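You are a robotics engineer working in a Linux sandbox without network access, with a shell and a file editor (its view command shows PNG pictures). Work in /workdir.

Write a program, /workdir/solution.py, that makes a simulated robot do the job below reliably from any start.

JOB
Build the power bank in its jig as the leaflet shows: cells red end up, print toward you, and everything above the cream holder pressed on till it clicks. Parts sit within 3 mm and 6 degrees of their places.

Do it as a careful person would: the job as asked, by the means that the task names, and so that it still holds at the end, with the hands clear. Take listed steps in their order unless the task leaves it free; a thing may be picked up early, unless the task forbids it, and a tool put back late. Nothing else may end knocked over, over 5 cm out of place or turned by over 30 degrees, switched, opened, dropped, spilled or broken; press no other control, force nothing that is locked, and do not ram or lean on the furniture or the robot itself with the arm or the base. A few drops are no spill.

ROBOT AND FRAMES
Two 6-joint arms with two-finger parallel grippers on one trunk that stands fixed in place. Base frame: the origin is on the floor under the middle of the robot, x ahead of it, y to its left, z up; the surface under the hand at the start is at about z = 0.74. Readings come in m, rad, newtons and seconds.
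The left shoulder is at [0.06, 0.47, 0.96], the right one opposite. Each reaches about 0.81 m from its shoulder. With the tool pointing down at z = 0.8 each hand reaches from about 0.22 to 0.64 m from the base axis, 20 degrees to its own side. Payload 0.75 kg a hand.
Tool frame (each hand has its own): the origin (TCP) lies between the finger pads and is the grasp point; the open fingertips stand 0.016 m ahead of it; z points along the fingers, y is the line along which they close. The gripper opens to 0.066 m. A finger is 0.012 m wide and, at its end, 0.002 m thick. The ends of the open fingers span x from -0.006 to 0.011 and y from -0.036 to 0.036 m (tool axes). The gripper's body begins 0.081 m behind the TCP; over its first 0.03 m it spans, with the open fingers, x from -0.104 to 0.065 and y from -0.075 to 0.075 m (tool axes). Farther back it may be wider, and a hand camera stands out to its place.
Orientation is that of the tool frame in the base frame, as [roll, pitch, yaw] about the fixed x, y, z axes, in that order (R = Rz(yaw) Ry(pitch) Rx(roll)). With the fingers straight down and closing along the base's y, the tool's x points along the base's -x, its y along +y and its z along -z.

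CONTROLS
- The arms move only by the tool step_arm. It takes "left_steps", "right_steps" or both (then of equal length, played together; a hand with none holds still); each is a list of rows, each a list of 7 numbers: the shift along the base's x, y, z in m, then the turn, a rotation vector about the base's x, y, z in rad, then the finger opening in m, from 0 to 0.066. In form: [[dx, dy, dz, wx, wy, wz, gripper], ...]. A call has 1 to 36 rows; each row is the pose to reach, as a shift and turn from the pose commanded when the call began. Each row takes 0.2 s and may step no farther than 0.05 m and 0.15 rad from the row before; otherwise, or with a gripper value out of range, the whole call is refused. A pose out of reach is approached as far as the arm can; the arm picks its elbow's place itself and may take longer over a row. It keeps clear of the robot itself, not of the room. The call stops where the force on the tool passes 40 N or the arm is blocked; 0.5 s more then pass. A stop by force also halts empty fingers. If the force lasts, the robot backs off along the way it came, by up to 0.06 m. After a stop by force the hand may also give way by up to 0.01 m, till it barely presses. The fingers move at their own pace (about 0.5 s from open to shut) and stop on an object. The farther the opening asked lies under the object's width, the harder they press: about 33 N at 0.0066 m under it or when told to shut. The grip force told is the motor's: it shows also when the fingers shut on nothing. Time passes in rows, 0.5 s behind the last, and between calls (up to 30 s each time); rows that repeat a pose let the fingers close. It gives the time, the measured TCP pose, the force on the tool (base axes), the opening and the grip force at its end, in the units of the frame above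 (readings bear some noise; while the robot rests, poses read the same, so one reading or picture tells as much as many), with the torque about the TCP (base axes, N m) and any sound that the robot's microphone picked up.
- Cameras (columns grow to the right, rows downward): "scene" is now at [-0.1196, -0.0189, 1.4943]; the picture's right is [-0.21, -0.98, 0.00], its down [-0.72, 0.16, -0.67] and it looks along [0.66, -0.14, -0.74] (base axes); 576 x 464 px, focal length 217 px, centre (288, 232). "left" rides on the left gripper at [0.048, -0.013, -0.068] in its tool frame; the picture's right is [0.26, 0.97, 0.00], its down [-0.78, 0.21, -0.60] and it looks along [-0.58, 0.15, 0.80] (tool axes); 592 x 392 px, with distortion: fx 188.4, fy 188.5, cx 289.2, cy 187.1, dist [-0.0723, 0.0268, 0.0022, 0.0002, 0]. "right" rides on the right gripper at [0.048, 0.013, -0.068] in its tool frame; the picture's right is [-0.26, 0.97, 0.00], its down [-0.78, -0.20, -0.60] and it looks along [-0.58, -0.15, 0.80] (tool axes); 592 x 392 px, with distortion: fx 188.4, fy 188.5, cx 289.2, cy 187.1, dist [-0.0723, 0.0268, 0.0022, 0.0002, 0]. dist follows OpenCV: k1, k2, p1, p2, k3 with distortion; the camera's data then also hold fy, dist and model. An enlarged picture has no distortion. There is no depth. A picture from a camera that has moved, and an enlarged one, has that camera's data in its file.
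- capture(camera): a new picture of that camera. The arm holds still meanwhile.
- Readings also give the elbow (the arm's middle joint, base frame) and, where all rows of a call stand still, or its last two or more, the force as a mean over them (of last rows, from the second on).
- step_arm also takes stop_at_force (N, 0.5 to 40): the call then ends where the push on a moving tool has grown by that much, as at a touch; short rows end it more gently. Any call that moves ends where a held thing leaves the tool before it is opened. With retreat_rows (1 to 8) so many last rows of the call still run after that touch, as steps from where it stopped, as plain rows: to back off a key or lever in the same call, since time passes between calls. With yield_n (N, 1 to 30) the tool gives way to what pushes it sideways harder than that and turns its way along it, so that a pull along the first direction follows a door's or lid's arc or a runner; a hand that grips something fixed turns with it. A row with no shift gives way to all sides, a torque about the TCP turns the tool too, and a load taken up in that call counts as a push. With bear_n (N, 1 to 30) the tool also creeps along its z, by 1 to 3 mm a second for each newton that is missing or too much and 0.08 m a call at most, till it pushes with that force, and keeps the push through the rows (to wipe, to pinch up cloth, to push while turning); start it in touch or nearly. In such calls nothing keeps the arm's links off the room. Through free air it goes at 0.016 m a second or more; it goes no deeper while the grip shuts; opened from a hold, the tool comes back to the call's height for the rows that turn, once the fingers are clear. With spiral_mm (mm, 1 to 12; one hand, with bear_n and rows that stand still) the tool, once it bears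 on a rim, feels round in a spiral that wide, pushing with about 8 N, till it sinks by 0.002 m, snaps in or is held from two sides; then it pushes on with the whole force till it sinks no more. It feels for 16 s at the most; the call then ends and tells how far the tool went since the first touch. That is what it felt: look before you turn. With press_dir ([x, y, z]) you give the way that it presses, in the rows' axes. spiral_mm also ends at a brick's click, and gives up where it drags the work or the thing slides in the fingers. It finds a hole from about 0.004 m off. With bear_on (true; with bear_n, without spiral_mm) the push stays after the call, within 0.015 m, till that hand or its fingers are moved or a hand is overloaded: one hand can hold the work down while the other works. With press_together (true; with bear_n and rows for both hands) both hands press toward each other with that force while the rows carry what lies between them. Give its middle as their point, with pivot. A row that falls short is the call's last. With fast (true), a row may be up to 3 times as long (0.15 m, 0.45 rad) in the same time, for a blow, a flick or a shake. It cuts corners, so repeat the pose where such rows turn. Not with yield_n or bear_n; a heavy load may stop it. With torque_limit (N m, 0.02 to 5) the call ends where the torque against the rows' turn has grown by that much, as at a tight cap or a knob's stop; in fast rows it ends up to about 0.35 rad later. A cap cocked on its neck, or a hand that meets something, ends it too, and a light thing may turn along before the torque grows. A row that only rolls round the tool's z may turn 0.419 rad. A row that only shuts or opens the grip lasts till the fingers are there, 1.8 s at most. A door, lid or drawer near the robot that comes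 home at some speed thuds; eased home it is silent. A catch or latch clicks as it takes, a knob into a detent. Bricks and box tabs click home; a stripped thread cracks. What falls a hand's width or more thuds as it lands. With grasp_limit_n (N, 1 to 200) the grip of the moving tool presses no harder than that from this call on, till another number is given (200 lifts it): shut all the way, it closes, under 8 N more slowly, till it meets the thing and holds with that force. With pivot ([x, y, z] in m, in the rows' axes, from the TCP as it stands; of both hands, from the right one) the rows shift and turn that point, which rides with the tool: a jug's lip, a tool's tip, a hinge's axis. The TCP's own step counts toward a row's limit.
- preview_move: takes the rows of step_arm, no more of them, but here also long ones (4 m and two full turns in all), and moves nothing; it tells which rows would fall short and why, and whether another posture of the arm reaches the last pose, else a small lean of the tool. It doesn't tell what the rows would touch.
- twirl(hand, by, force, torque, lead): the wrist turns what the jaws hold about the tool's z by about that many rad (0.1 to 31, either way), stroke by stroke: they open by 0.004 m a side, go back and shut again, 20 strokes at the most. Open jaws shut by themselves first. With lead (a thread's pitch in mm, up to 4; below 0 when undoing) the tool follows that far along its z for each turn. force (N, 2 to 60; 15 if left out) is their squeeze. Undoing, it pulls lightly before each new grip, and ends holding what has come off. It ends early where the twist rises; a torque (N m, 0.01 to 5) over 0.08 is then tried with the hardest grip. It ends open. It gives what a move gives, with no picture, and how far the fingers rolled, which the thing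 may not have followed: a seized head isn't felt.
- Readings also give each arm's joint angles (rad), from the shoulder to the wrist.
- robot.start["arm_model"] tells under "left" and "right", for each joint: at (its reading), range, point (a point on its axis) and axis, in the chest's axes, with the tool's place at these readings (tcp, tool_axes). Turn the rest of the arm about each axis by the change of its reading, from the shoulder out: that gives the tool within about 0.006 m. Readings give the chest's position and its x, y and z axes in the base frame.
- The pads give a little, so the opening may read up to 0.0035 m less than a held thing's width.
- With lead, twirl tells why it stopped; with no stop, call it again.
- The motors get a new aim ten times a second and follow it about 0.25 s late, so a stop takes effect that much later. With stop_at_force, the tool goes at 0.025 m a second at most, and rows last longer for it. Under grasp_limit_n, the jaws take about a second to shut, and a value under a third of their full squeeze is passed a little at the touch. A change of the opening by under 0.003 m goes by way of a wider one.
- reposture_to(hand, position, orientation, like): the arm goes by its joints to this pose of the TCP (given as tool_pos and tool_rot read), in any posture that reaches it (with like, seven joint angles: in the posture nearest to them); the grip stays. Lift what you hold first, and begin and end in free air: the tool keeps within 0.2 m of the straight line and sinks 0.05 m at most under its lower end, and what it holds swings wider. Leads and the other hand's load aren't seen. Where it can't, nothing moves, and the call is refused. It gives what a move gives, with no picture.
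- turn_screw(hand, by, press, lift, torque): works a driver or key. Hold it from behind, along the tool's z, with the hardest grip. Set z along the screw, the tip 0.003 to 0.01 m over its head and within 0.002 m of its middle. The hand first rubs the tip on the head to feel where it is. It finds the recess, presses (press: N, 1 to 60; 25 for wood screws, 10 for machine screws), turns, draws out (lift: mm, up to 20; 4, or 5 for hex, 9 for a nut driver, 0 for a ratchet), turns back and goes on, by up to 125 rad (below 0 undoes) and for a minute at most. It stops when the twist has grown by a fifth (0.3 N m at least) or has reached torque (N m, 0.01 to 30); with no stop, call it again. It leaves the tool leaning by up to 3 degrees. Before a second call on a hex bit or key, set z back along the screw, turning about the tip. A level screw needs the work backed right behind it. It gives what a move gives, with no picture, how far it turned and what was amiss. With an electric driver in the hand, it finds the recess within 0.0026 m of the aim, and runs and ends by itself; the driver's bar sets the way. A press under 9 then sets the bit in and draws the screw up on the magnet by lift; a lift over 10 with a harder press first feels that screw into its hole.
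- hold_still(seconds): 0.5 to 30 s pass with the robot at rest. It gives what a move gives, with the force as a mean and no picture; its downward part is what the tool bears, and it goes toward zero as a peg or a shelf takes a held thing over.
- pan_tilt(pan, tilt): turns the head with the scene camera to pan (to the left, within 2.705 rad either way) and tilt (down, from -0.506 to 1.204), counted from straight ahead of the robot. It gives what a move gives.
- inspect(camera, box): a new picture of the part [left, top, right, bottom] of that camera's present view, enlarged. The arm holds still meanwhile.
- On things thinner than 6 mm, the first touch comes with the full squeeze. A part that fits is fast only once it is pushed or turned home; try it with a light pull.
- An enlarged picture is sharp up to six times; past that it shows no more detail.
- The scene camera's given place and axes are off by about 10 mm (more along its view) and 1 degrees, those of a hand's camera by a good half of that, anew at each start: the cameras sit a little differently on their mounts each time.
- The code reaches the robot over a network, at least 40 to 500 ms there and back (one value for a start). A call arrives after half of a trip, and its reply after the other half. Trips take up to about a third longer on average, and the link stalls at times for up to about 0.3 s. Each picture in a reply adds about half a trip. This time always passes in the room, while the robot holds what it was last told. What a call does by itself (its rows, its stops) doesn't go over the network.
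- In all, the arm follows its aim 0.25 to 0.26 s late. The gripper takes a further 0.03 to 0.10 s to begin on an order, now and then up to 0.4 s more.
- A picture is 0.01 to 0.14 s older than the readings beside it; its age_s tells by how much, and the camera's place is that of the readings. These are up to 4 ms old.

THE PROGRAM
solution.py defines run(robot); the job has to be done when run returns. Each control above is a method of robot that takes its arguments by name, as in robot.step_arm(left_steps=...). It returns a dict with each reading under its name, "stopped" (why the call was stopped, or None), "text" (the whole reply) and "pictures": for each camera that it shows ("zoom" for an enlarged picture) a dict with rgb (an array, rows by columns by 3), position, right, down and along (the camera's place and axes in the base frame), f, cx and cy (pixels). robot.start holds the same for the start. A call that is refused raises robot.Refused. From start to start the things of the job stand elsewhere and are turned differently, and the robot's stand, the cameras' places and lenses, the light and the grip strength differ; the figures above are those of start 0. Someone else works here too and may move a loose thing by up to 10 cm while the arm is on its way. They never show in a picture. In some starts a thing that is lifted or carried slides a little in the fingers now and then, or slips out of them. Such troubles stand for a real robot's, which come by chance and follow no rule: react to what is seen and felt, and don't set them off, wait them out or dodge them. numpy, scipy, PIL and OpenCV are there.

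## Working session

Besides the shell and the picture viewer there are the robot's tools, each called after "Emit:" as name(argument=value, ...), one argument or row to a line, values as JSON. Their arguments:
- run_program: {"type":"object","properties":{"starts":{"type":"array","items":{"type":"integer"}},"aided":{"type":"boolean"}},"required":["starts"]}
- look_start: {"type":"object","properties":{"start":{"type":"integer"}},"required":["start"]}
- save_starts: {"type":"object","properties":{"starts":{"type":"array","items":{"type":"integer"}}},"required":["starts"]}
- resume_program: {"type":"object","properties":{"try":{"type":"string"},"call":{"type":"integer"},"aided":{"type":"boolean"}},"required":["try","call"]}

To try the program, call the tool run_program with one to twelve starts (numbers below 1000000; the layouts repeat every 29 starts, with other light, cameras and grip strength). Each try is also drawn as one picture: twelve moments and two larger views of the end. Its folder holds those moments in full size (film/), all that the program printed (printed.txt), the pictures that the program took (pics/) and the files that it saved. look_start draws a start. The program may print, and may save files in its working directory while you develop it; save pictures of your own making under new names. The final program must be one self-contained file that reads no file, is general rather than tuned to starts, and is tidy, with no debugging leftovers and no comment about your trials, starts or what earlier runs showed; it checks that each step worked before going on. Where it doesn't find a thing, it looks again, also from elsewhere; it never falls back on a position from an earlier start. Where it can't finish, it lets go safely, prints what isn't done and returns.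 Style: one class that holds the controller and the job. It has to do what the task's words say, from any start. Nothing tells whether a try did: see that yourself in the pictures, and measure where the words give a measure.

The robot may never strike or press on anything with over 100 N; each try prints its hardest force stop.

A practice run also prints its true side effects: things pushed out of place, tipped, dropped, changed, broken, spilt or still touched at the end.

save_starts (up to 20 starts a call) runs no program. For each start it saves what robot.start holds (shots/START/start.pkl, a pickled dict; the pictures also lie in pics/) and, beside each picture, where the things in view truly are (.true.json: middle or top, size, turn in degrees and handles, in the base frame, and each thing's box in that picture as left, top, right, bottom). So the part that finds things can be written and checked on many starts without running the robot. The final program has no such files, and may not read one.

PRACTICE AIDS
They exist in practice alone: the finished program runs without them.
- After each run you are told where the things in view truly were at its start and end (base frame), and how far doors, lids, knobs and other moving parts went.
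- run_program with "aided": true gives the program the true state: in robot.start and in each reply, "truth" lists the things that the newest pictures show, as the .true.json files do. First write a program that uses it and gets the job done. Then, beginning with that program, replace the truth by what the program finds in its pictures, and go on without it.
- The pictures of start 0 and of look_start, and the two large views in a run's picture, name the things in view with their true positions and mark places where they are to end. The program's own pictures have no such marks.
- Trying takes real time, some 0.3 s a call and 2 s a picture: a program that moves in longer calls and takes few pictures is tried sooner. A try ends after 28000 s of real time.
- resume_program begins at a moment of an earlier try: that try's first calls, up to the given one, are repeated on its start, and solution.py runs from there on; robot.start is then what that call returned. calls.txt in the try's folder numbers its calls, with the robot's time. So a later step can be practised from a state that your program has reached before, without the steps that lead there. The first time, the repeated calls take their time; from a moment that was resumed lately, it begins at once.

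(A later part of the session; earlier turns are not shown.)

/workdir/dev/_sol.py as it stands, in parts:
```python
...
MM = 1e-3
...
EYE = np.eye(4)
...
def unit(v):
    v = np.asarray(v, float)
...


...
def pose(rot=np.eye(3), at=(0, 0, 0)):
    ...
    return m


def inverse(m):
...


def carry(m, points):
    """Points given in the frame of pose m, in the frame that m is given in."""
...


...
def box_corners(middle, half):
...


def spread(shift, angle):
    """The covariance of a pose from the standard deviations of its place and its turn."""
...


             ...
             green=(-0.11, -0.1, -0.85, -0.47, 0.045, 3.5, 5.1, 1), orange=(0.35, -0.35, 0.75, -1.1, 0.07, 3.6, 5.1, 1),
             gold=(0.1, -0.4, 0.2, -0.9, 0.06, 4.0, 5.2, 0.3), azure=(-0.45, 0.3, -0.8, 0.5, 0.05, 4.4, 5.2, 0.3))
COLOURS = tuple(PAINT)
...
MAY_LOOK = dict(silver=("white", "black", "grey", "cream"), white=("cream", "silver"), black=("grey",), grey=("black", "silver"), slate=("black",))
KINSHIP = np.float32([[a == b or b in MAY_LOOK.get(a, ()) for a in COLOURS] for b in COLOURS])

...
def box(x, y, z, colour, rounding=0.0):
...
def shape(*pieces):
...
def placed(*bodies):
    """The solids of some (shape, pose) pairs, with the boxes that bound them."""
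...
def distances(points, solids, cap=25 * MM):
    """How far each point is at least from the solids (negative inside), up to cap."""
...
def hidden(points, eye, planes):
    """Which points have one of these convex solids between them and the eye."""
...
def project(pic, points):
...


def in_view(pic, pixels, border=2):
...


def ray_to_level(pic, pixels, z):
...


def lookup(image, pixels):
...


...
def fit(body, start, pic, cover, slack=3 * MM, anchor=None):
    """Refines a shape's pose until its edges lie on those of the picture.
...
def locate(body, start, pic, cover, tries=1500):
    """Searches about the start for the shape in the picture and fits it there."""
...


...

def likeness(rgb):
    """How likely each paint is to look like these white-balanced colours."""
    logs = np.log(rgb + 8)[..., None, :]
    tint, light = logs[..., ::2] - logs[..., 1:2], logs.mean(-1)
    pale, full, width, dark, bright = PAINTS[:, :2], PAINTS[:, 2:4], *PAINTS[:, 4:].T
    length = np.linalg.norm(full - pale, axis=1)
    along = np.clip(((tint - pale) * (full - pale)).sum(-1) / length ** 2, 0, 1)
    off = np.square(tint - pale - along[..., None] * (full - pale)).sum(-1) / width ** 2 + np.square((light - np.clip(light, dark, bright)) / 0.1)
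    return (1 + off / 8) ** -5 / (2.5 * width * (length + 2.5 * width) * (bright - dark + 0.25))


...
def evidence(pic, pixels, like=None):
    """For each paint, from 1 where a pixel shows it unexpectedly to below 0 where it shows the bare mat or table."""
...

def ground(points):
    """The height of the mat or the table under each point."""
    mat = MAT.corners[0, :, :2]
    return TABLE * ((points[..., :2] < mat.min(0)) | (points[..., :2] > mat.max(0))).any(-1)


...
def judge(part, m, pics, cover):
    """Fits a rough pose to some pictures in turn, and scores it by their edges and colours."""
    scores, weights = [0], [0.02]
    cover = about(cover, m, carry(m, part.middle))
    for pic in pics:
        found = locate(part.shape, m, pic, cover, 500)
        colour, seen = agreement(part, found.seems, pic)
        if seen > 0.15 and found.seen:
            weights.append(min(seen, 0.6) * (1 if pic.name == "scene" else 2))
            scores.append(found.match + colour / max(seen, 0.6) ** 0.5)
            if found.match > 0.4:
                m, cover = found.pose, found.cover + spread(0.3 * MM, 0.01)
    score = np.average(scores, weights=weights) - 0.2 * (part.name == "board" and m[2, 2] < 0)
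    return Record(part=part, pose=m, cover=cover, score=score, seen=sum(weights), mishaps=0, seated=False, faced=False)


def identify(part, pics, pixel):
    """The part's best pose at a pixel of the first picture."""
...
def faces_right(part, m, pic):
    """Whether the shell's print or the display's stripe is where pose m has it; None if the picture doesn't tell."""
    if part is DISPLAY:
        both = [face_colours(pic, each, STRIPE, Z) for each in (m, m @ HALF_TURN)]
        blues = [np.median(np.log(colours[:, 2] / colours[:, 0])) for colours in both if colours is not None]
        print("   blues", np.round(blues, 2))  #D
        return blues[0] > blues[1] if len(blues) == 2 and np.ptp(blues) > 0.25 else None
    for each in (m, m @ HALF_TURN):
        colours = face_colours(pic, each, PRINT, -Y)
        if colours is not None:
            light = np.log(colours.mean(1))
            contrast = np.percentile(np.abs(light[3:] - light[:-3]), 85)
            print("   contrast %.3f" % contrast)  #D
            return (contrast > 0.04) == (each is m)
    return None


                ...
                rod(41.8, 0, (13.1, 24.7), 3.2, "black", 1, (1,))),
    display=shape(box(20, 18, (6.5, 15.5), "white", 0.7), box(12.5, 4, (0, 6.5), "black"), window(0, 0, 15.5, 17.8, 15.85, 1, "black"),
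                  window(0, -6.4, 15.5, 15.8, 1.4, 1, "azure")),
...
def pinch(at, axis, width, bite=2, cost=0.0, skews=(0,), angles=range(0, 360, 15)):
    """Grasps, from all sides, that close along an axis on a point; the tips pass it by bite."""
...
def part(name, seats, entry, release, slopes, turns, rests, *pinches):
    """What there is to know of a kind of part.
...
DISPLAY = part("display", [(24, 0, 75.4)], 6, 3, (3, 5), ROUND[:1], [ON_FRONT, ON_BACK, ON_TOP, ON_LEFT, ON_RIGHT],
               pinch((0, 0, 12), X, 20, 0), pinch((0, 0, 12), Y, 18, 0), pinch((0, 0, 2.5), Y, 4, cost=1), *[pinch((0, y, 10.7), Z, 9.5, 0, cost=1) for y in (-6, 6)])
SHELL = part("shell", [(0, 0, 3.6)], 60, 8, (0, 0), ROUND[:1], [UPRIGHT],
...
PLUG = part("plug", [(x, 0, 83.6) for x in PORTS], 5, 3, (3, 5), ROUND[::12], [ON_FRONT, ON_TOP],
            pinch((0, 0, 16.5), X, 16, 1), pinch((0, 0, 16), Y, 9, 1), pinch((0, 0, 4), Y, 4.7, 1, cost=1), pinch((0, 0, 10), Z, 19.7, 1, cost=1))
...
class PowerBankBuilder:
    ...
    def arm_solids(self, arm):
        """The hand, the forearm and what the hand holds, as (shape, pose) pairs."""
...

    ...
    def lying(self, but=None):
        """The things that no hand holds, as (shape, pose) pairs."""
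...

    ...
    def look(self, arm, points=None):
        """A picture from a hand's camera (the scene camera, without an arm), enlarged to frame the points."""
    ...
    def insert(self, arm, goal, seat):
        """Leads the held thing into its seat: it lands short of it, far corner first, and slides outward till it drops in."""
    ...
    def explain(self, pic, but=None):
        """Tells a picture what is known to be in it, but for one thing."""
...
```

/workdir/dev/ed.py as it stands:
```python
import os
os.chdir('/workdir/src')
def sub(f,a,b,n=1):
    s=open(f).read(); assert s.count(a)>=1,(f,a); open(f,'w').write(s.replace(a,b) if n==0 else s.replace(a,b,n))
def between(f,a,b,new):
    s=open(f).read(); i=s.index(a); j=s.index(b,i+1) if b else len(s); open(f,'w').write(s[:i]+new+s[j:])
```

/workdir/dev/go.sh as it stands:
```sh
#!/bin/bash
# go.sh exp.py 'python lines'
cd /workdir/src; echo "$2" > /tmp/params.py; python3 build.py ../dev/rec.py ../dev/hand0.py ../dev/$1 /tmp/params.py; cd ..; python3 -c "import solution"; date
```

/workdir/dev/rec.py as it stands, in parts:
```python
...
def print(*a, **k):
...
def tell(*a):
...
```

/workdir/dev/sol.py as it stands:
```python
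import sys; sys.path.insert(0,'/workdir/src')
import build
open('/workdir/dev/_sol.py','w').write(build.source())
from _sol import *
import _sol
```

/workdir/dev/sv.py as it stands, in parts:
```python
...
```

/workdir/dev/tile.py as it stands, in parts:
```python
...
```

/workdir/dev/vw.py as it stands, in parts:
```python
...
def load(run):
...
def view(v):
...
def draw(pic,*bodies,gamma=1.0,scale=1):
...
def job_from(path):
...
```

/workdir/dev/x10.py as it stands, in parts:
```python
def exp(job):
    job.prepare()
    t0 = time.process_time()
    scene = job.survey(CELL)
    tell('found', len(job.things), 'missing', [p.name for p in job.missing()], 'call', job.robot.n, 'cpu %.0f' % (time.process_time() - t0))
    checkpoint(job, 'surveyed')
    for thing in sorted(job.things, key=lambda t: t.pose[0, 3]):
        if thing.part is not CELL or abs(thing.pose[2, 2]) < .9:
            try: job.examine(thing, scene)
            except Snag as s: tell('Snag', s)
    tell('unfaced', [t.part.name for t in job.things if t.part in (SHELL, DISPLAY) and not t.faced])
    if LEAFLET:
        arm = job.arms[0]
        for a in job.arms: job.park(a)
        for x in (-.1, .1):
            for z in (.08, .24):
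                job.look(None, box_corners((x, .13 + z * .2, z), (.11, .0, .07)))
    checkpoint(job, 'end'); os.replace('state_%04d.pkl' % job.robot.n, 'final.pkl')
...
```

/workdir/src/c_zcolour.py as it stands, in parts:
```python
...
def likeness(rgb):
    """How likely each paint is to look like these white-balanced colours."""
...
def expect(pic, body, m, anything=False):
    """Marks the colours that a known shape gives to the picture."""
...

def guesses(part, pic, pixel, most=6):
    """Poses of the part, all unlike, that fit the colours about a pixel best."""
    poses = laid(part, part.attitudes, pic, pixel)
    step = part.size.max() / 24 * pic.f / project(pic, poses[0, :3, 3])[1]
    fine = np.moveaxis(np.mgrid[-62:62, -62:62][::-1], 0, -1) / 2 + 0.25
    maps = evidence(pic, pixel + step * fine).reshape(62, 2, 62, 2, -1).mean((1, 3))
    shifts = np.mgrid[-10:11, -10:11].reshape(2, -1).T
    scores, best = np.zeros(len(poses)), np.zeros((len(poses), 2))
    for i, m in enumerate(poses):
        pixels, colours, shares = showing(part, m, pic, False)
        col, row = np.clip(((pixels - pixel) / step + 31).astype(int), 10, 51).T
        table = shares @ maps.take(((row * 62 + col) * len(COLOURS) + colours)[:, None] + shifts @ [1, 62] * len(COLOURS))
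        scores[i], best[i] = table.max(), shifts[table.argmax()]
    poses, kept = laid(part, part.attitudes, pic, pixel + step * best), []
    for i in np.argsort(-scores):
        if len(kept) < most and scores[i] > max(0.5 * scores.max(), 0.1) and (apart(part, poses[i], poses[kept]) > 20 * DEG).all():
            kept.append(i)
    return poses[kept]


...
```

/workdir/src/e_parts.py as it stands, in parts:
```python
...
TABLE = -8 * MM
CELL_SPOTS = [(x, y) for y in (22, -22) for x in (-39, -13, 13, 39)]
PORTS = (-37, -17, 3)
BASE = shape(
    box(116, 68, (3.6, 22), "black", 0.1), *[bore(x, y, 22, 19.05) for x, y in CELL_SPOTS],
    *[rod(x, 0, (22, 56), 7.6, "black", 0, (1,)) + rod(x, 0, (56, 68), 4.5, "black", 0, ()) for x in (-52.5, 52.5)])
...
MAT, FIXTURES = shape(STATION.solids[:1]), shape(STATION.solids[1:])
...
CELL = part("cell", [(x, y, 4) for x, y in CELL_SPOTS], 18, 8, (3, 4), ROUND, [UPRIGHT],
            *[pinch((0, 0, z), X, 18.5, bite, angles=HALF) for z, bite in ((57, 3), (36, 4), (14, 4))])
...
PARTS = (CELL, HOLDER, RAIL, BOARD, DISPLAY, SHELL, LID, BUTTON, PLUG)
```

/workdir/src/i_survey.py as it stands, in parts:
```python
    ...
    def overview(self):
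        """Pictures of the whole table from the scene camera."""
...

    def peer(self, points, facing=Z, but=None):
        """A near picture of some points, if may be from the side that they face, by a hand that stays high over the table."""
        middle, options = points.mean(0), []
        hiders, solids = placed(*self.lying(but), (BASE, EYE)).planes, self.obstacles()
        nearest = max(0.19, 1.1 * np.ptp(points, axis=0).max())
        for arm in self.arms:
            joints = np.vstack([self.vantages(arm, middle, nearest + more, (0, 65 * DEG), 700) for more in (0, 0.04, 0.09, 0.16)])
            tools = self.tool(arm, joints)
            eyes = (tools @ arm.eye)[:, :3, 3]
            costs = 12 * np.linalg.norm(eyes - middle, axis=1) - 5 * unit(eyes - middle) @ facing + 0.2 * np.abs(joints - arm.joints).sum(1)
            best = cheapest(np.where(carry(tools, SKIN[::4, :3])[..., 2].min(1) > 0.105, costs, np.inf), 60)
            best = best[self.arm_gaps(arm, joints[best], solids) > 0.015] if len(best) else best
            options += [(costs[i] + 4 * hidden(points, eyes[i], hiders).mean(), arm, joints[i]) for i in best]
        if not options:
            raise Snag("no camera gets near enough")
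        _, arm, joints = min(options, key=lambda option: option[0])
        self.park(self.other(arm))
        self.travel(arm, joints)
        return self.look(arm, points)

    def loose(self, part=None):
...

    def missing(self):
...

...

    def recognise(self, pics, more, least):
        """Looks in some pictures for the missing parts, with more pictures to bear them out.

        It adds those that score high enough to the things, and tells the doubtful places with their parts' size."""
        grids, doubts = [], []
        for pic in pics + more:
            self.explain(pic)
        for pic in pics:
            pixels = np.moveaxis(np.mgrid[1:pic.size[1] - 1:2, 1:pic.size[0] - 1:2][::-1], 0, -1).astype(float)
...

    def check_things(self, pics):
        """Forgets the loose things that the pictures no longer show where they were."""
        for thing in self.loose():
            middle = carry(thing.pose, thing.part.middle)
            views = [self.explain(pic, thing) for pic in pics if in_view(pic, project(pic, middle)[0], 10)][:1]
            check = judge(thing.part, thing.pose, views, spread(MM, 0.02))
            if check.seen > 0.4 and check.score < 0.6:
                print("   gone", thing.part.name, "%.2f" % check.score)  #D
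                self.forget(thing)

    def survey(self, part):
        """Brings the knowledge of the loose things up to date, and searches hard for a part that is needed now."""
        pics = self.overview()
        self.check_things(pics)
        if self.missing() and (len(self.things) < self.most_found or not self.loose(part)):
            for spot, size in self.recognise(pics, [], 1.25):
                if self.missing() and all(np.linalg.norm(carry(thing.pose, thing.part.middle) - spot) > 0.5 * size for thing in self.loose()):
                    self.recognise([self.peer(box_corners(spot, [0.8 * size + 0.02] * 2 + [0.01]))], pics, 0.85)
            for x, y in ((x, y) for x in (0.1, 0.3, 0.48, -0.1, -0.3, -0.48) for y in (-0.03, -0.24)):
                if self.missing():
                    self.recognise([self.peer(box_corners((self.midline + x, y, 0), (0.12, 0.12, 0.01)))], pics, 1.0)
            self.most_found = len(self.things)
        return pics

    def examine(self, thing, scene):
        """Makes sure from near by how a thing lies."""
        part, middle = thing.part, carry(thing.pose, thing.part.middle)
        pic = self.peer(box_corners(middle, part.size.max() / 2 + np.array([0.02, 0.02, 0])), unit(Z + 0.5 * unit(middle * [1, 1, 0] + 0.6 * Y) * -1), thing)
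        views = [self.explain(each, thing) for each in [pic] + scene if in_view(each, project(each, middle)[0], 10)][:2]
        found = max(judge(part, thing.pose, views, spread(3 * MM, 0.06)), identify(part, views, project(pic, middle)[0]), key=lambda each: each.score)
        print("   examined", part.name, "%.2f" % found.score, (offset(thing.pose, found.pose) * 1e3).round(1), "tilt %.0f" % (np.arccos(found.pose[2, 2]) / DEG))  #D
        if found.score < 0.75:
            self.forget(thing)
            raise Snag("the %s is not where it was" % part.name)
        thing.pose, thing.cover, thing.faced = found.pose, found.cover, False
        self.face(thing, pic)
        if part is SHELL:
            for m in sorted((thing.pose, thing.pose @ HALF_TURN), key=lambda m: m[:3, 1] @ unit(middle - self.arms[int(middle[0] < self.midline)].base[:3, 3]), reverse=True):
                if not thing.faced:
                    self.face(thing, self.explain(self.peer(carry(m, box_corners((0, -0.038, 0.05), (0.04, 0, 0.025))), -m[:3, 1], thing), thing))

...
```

View /workdir/pics/a.png

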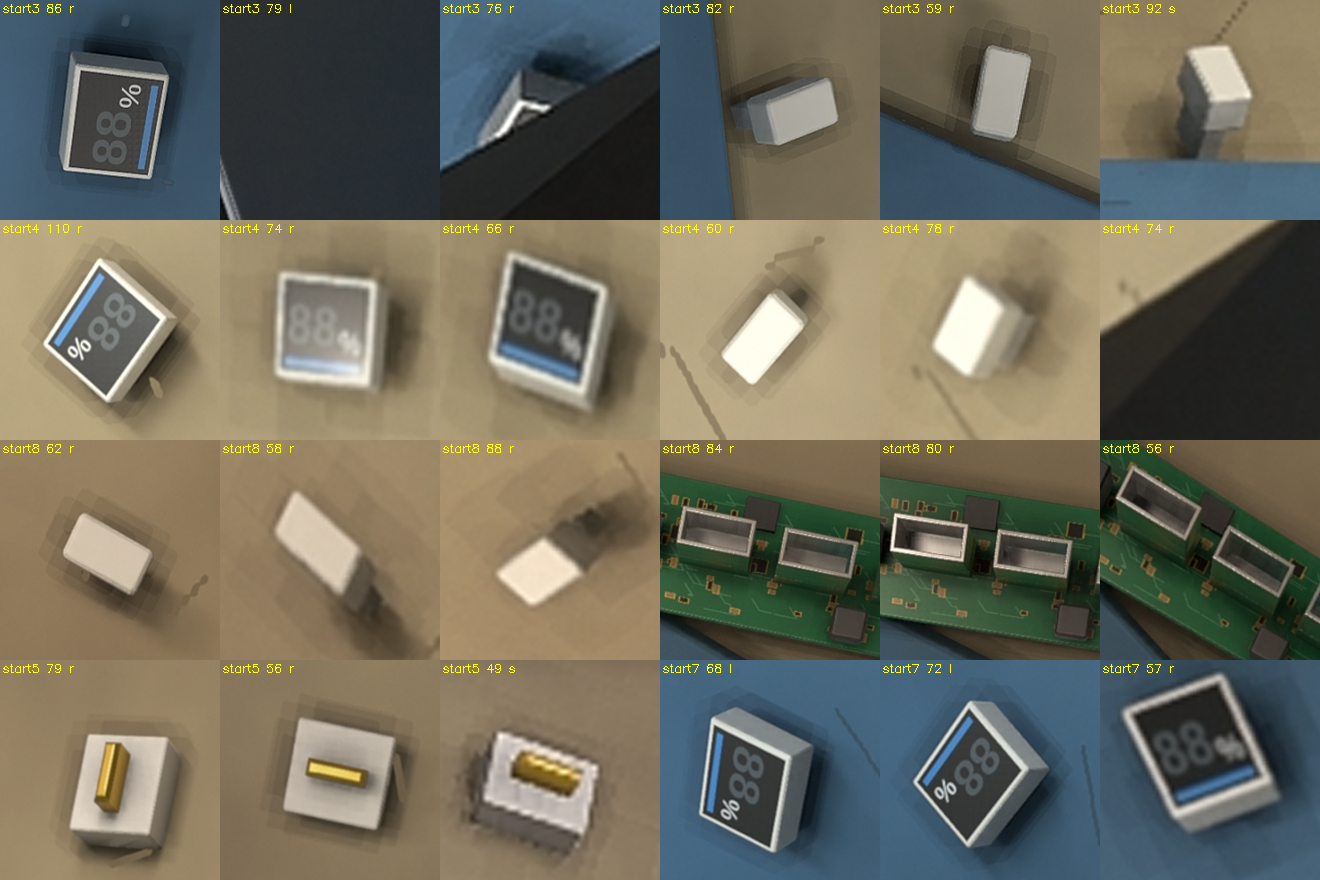

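```bash
cd /workdir/dev; export OMP_NUM_THREADS=1; cat >> vw.py <<'E'
def full_view(run,V,n):
    """a stored picture as look() gave it, and the job at that time"""
    job=job_from('%s/state_%04d.pkl'%(run,n)); p=view(V[n]); arm=next((a for a in job.arms if a.name==V[n]['arm']),None)
    p.hands=[b for a in job.arms for b in job.arm_solids(a)[:1 if a is arm else 3]]; p.name=V[n]['arm'] or 'scene'; p.n=n
    return p,job
E
cat > t7.py <<'E'
# measure the display tab
from vw import *
run='028_start5'; L,V=load(run); fin=job_from(run+'/final.pkl'); t=[t for t in fin.things if t.part is DISPLAY][0]
for n in (79,56):
    p,job=full_view(run,V,n)
    body=shape(box(20,18,(6.5,15.5),'white',.7))
    f=locate(body,t.pose,p,spread(2*MM,.05)); print('body',f.match,f.seen)
    best=[]
    for w in np.arange(10,14.1,.5):
        for d in np.arange(2,5.1,.5):
            for r in (0,.3):
                b=shape(box(20,18,(6.5,15.5),'white',.7),box(w,d,(0,6.5),'gold',r)); g=fit(b,f.seems,p,spread(.5*MM,.02),1*MM); best.append((round(g.match,3),w,d,r))
    print(sorted(best)[::-1][:6])
    ims=[draw(p,(DISPLAY.shape,f.seems),scale=2)]
    px=project(p,carry(f.seems,np.array([[0,0,0.]])))[0]; job.explain(p); print(np.log(lookup(p.smooth,px)*p.gain+8))
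    if n==79: cv2.imwrite('../pics/a.png',ims[0])
E
python3 t7.py
```

```text
body 0.8479883961064548 69
[(0.84, np.float64(12.0), np.float64(3.5), 0.3), (0.827, np.float64(12.5), np.float64(3.5), 0.3), (0.821, np.float64(11.5), np.float64(3.5), 0.3), (0.814, np.float64(12.0), np.float64(3.0), 0), (0.806, np.float64(13.0), np.float64(3.5), 0.3), (0.806, np.float64(12.0), np.float64(3.5), 0)]
[[5.66 5.5  4.79]]
body 0.9825755072412387 36
[(0.98, np.float64(12.0), np.float64(3.5), 0), (0.979, np.float64(12.5), np.float64(3.5), 0), (0.969, np.float64(12.5), np.float64(3.5), 0.3), (0.957, np.float64(11.5), np.float64(3.5), 0), (0.953, np.float64(13.0), np.float64(3.5), 0), (0.946, np.float64(12.0), np.float64(3.5), 0.3)]
[[5.71 5.61 4.93]]
```

View /workdir/pics/a.png

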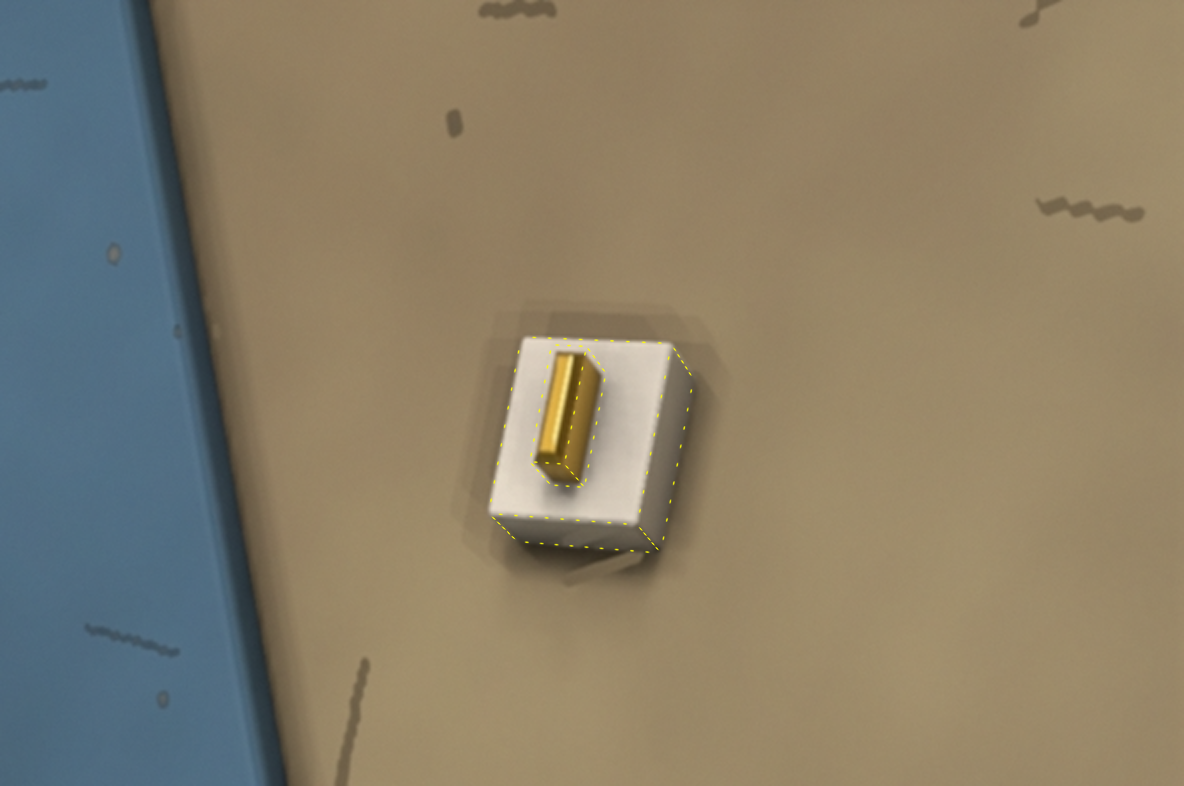

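```bash
cd /workdir/dev; export OMP_NUM_THREADS=1; cat > /tmp/e.py <<'E'
from ed import *
sub('e_parts.py','box(12.5, 4, (0, 6.5), "black")','box(12, 3.5, (0, 6.5), "gold", 0.4)')
sub('e_parts.py','pinch((0, 0, 2.5), Y, 4, cost=1)','pinch((0, 0, 2.5), Y, 3.5, cost=1)')
sub('b_shapes.py','0.06, 4.0, 5.2, 0.3), azure','0.06, 4.0, 5.5, 0.3), azure')
sub('c_zcolour.py','def ground(points):','''def halo(part, m, pic):
    """The share of the picture just outside the part's outline that shows some bright thing not accounted for."""
    pixels, depth = project(pic, carry(m, part.points))
    hull = cv2.convexHull(pixels.astype(np.float32))[:, 0]
    ends = np.vstack([hull, hull[:1]])
    lengths = np.r_[0, np.cumsum(np.linalg.norm(np.diff(ends, axis=0), axis=1))]
    rim = np.transpose([np.interp(np.arange(60) / 60 * lengths[-1], lengths, column) for column in ends.T])
    outward = unit((np.roll(rim, -1, 0) - np.roll(rim, 1, 0))[:, ::-1] * [1, -1])
    return float(np.maximum(evidence(pic, rim + outward * (2 + 1.5 * MM * pic.f / depth.mean()))[:, BRIGHT].max(1), 0).mean())


def ground(points):''')
sub('b_shapes.py','KINSHIP =','BRIGHT = [name not in ("mat", "table", "grey", "black", "slate", "silver") for name in COLOURS]\nKINSHIP =')
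sub('c_zcolour.py','scores.append(found.match + colour / max(seen, 0.6) ** 0.5)','scores.append(found.match + colour / max(seen, 0.6) ** 0.5 - HALO * halo(part, found.seems, pic))')
sub('c_zcolour.py','def likeness','HALO = 1.0\ndef likeness')
sub('c_zcolour.py','contrast > 0.04','contrast > 0.1')
E
PYTHONPATH=. python3 /tmp/e.py
cat > t8.py <<'E'
# white things: plug against display, in scene pictures and close-ups
from sv import *
import _sol
spots={3:[(312,-87,'D'),(257,112,'P'),(301,-12,'P'),(-83,-178,'P')],4:[(198,-273,'D'),(358,-326,'P'),(48,-98,'P'),(41,-66,'P')],8:[(339,-320,'P'),(32,-237,'-'),(12,-243,'-'),(227,-109,'P'),(220,-20,'D')],
 5:[(315,-261,'D'),(248,-254,'P'),(415,-132,'P')],7:[(79,-99,'D'),(264,-348,'P')],0:[(73,-121,'D'),(99,-300,'P')],1:[(150,69,'D'),(337,150,'P'),(-83,-187,'P')],9:[(-172,83,'D'),(346,-298,'P')]}
for s,S in spots.items():
    run='028_start%d'%s; L,V=load(run); fin=job_from(run+'/final.pkl')
    for x,y,k in S:
        pt=np.array([x,y,5])*MM; c={0:[],1:[]}
        for n,v in V.items():
            loc=carry(inverse(v['pose']),pt); px=v['centre']+v['f']*loc[:2]/loc[2]
            if n>=46 and loc[2]>.02 and (px>20).all() and (px<[556,372 if v['arm'] else 440]).all() and (v['arm'] or n<52): c[bool(v['arm'])].append((np.linalg.norm(px-[290,196])/(v['f']/loc[2]) if v['arm'] else 0,n,px))
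        out='%d %s %s'%(s,k,(x,y))
        for hand in (0,1):
            _,n,px=min(c[hand],key=lambda t:t[0]); p,job=full_view(run,V,n); job.things=[t for t in fin.things if t.part.colour not in ('white','green')]; job.explain(p)
            for H in (0,1):
                _sol.HALO=H
                out+=' | %s H%d '%('hand' if hand else 'scene',H)+' '.join('%s %.2f'%(part.name[0],identify(part,[p],px).score) for part in (PLUG,DISPLAY))
        print(out)
E
python3 t8.py
```

```text
3 D (312, -87) | scene H0 p 1.23 d 1.10 | scene H1 p 1.10 d 1.10 | hand H0 p 1.01 d 1.55 | hand H1 p 0.93 d 1.55
3 P (257, 112) | scene H0 p 1.08 d 0.71 | scene H1 p 1.04 d 0.67 | hand H0 p 1.46 d 0.79 | hand H1 p 1.45 d 0.79
3 P (301, -12) | scene H0 p 1.26 d 0.73 | scene H1 p 1.26 d 0.73 | hand H0 p 1.55 d 1.07 | hand H1 p 1.55 d 1.07
3 P (-83, -178) | scene H0 p 1.09 d 0.75 | scene H1 p 1.07 d 0.73 | hand H0 p 1.31 d 0.92 | hand H1 p 1.30 d 0.90
4 D (198, -273) | scene H0 p 1.25 d 1.25 | scene H1 p 1.25 d 1.25 | hand H0 p 1.18 d 1.52 | hand H1 p 1.02 d 1.52
4 P (358, -326) | scene H0 p 0.86 d 0.80 | scene H1 p 0.86 d 0.80 | hand H0 p 1.70 d 1.10 | hand H1 p 1.70 d 1.10
4 P (48, -98) | scene H0 p 1.40 d 0.87 | scene H1 p 1.40 d 0.87 | hand H0 p 1.45 d 0.92 | hand H1 p 1.45 d 0.92
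4 P (41, -66) | scene H0 p 1.08 d 0.77 | scene H1 p 1.08 d 0.77 | hand H0 p 1.65 d 1.00 | hand H1 p 1.65 d 1.00
8 P (339, -320) | scene H0 p 0.92 d 0.77 | scene H1 p 0.92 d 0.77 | hand H0 p 1.62 d 1.06 | hand H1 p 1.62 d 1.06
8 - (32, -237) | scene H0 p 1.32 d 1.04 | scene H1 p 0.74 d 0.50 | hand H0 p 0.00 d 0.62 | hand H1 p 0.00 d 0.29
8 - (12, -243) | scene H0 p 1.39 d 1.03 | scene H1 p 0.75 d 0.47 | hand H0 p 0.76 d 0.83 | hand H1 p 0.14 d 0.32
8 P (227, -109) | scene H0 p 1.48 d 0.87 | scene H1 p 1.48 d 0.87 | hand H0 p 1.56 d 1.18 | hand H1 p 1.56 d 1.18
8 D (220, -20) | scene H0 p 1.09 d 1.21 | scene H1 p 1.09 d 1.21 | hand H0 p 0.99 d 1.65 | hand H1 p 0.90 d 1.65
5 D (315, -261) | scene H0 p 1.04 d 1.15 | scene H1 p 1.01 d 1.15 | hand H0 p 1.04 d 1.47 | hand H1 p 0.83 d 1.47
5 P (248, -254) | scene H0 p 1.39 d 0.96 | scene H1 p 1.39 d 0.96 | hand H0 p 1.72 d 0.90 | hand H1 p 1.72 d 0.83
5 P (415, -132) | scene H0 p 1.26 d 0.74 | scene H1 p 1.25 d 0.74 | hand H0 p 1.52 d 1.04 | hand H1 p 1.52 d 1.04
7 D (79, -99) | scene H0 p 1.09 d 1.24 | scene H1 p 1.09 d 1.24 | hand H0 p 1.04 d 1.58 | hand H1 p 0.95 d 1.58
7 P (264, -348) | scene H0 p 1.03 d 0.74 | scene H1 p 1.03 d 0.74 | hand H0 p 1.63 d 1.00 | hand H1 p 1.63 d 1.00
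0 D (73, -121) | scene H0 p 1.04 d 1.27 | scene H1 p 1.03 d 1.27 | hand H0 p 1.00 d 1.60 | hand H1 p 0.86 d 1.60
0 P (99, -300) | scene H0 p 1.27 d 0.70 | scene H1 p 1.27 d 0.70 | hand H0 p 1.43 d 0.71 | hand H1 p 1.43 d 0.71
1 D (150, 69) | scene H0 p 1.13 d 1.18 | scene H1 p 1.13 d 1.15 | hand H0 p 0.88 d 1.61 | hand H1 p 0.82 d 1.61Traceback (most recent call last):
  File "/workdir/dev/t8.py", line 15, in <module>
    _,n,px=min(c[hand],key=lambda t:t[0]); p,job=full_view(run,V,n); job.things=[t for t in fin.things if t.part.colour not in ('white','green')]; job.explain(p)
           ~~~^^^^^^^^^^^^^^^^^^^^^^^^^^^
ValueError: min() iterable argument is empty
```

```bash
cd /workdir/dev; export OMP_NUM_THREADS=1; cat > /tmp/e.py <<'E'
from ed import *
sub('c_zcolour.py','HALO = 1.0\n','')
sub('c_zcolour.py','HALO * halo','halo')
between('i_survey.py','    def recognise(','    def check_things','''    def recognise(self, pics, more=()):
        """Looks in some pictures for the missing parts, with more pictures to bear them out.

        It adds those that it is sure of to the things, and tells the doubtful places with their parts' size."""
        grids, doubts, views = [], [], [self.explain(pic) for pic in (*pics, *more)]
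        for pic in pics:
            pixels = np.moveaxis(np.mgrid[1:pic.size[1] - 1:2, 1:pic.size[0] - 1:2][::-1], 0, -1).astype(float)
            spots = ray_to_level(pic, pixels, 0.01)
            near = ((spots[..., :2] > AREA[0]) & (spots[..., :2] < AREA[1])).all(-1)
            grids.append(Record(pic=pic, pixels=pixels, spots=spots, near=near, like=likeness(pic.smooth[1:-1:2, 1:-1:2] * pic.gain)))
        for colour in ("slate", "cream", "teal", "red", "green", "black", "orange", "white"):
            kinds, tried = [part for part in PARTS if part.colour == colour], []
            size = min(part.size.max() for part in kinds)
            least = (np.inf if len(kinds) > 1 else 1.25) if pics[0].name == "scene" else 0.9 + 0.2 * (len(kinds) > 1)
            while len(tried) < 3 + 4 * (least == np.inf) and any(part.colour == colour for part in self.missing()):
                strength, first, pixel, spot = max((blob(grid, colour, size, tried) for grid in grids), key=lambda seed: seed[0])
                if strength < 0.1:
                    break
                seeing = [first] + [pic for pic in views if pic is not first and in_view(pic, project(pic, spot)[0], -20)][:2]
                found = max((identify(part, seeing, pixel) for part in kinds), key=lambda each: each.score)
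                print("    ", first.name, colour, "%.2f" % strength, (spot * 1e3).round(), "%.2f" % found.score, found.part.name if found.score else "")  #D
                if found.score < least:
                    tried.append(spot)
                    doubts += [(found.score, carry(found.pose, found.part.middle), size)] if found.score > 0.4 else []
                    continue
                self.things.append(found)
                for pic in views:
                    expect(pic, found.part.shape, found.pose)
                    pic.blockers = np.vstack([pic.blockers, placed((found.part.shape, found.pose)).planes])
        return [doubt[1:] for doubt in sorted(doubts, key=lambda doubt: -doubt[0])]

''')
sub('c_zcolour.py','def guesses(','''def blob(grid, colour, size, tried):
    """The strongest patch of a colour and size in a picture's grid, away from the places already tried."""
    pic = grid.pic
    sharp = pic.f / np.median(project(pic, grid.spots[::20, ::20])[1])
    shown = np.maximum(evidence(pic, grid.pixels, grid.like)[..., COLOURS.index(colour)], 0) * grid.near
    blur = cv2.GaussianBlur(shown, (0, 0), 0.1 * size * sharp, borderType=cv2.BORDER_CONSTANT)
    for spot in tried:
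        blur[np.linalg.norm(grid.spots - spot, axis=2) < 0.5 * size + 0.01] = 0
    at = np.unravel_index(blur.argmax(), blur.shape)
    return blur[at], pic, grid.pixels[at], grid.spots[at]


def guesses(''')
sub('e_parts.py','CELL_SPOTS =','AREA = np.array([(-0.6, -0.45), (0.6, 0.18)])\nCELL_SPOTS =')
between('i_survey.py','    def survey(','    def examine','''    def search_for(self, part, scene):
        """Goes over the table with the hands' cameras till a part is found, first where the scene camera does not see."""
        spots = np.insert(np.mgrid[-0.52:0.53:0.02, -0.38:0.15:0.02].reshape(2, -1).T, 2, 0.005, axis=1)
        solids = placed(*self.lying(), (BASE, EYE), (FIXTURES, EYE))
        spots = spots[distances(spots, solids) > 2 * MM]
        wanted = 1.0 + 20 * hidden(spots, scene[0].pose[:3, 3], np.vstack([solids.planes, scene[0].blockers]))
        near = np.abs(spots[:, None] - spots).max(2) < 0.105
        for _ in range(30):
            if self.loose(part) or not wanted.any():
                break
            best = ((near @ wanted) * (wanted > 0)).argmax()
            group = near[best] & (wanted >= wanted[near[best]].max())
            try:
                pic = self.peer(np.vstack([spots[group] + side * 0.02 for side in (-X - Y, X + Y)]), sights=spots[group])
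                self.recognise([pic], scene)
                wanted[in_view(pic, project(pic, spots)[0], 10) & ~hidden(spots, pic.pose[:3, 3], pic.blockers) & near[best]] = 0
            except Snag:
                wanted[group] = 0
            wanted[best] = 0
            wanted[group] //= 4

    def survey(self, part):
        """Brings the knowledge of the loose things up to date, and searches hard for a part that is needed now."""
        scene = self.overview()
        self.check_things(scene)
        if self.missing() and (len(self.things) < self.most_found or not self.loose(part)):
            for spot, size in self.recognise(scene):
                if self.missing() and (distances(spot, placed(*self.lying())) > 0.2 * size).all():
                    self.recognise([self.peer(box_corners(spot, [0.8 * size + 0.02] * 2 + [0.01]))], scene)
            self.search_for(part, scene)
            self.most_found = len(self.things)
        return scene

''')
sub('i_survey.py','def peer(self, points, facing=Z, but=None):\n        """A near picture of some points, if may be from the side that they face, by a hand that stays high over the table."""',
 'def peer(self, points, facing=Z, but=None, sights=None):\n        """A near picture of some points, if may be from the side that they face, by a hand that stays high over the table."""')
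sub('i_survey.py','4 * hidden(points, eyes[i], hiders).mean()','6 * hidden(points if sights is None else sights, eyes[i], hiders).mean()')
sub('i_survey.py','''identify(part, views, project(pic, middle)[0]), key=lambda each: each.score)''','''*[identify(kind, views, project(pic, middle)[0]) for kind in PARTS if kind.colour == part.colour], key=lambda each: each.score)''')
sub('i_survey.py','if found.score < 0.75:','if found.score < 0.75 or found.part is not part:')
sub('../dev/x10.py','    scene = job.survey(CELL)\n','    scene = job.survey(CELL)\n    for part in job.missing(): tell("searching", part.name, job.robot.n); job.search_for(part, scene)\n')
E
PYTHONPATH=. python3 /tmp/e.py; ./go.sh x10.py "LEAFLET=False"; cd ../runs/028_start0; python3 -c "
import cv2,numpy as np
ims=[cv2.imread('v%04d.png'%n) for n in (79,81,78,80)]
cv2.imwrite('/workdir/pics/a.png',np.vstack([np.hstack(ims[:2]),np.hstack(ims[2:])]))"
```

```text
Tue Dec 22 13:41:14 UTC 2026
```

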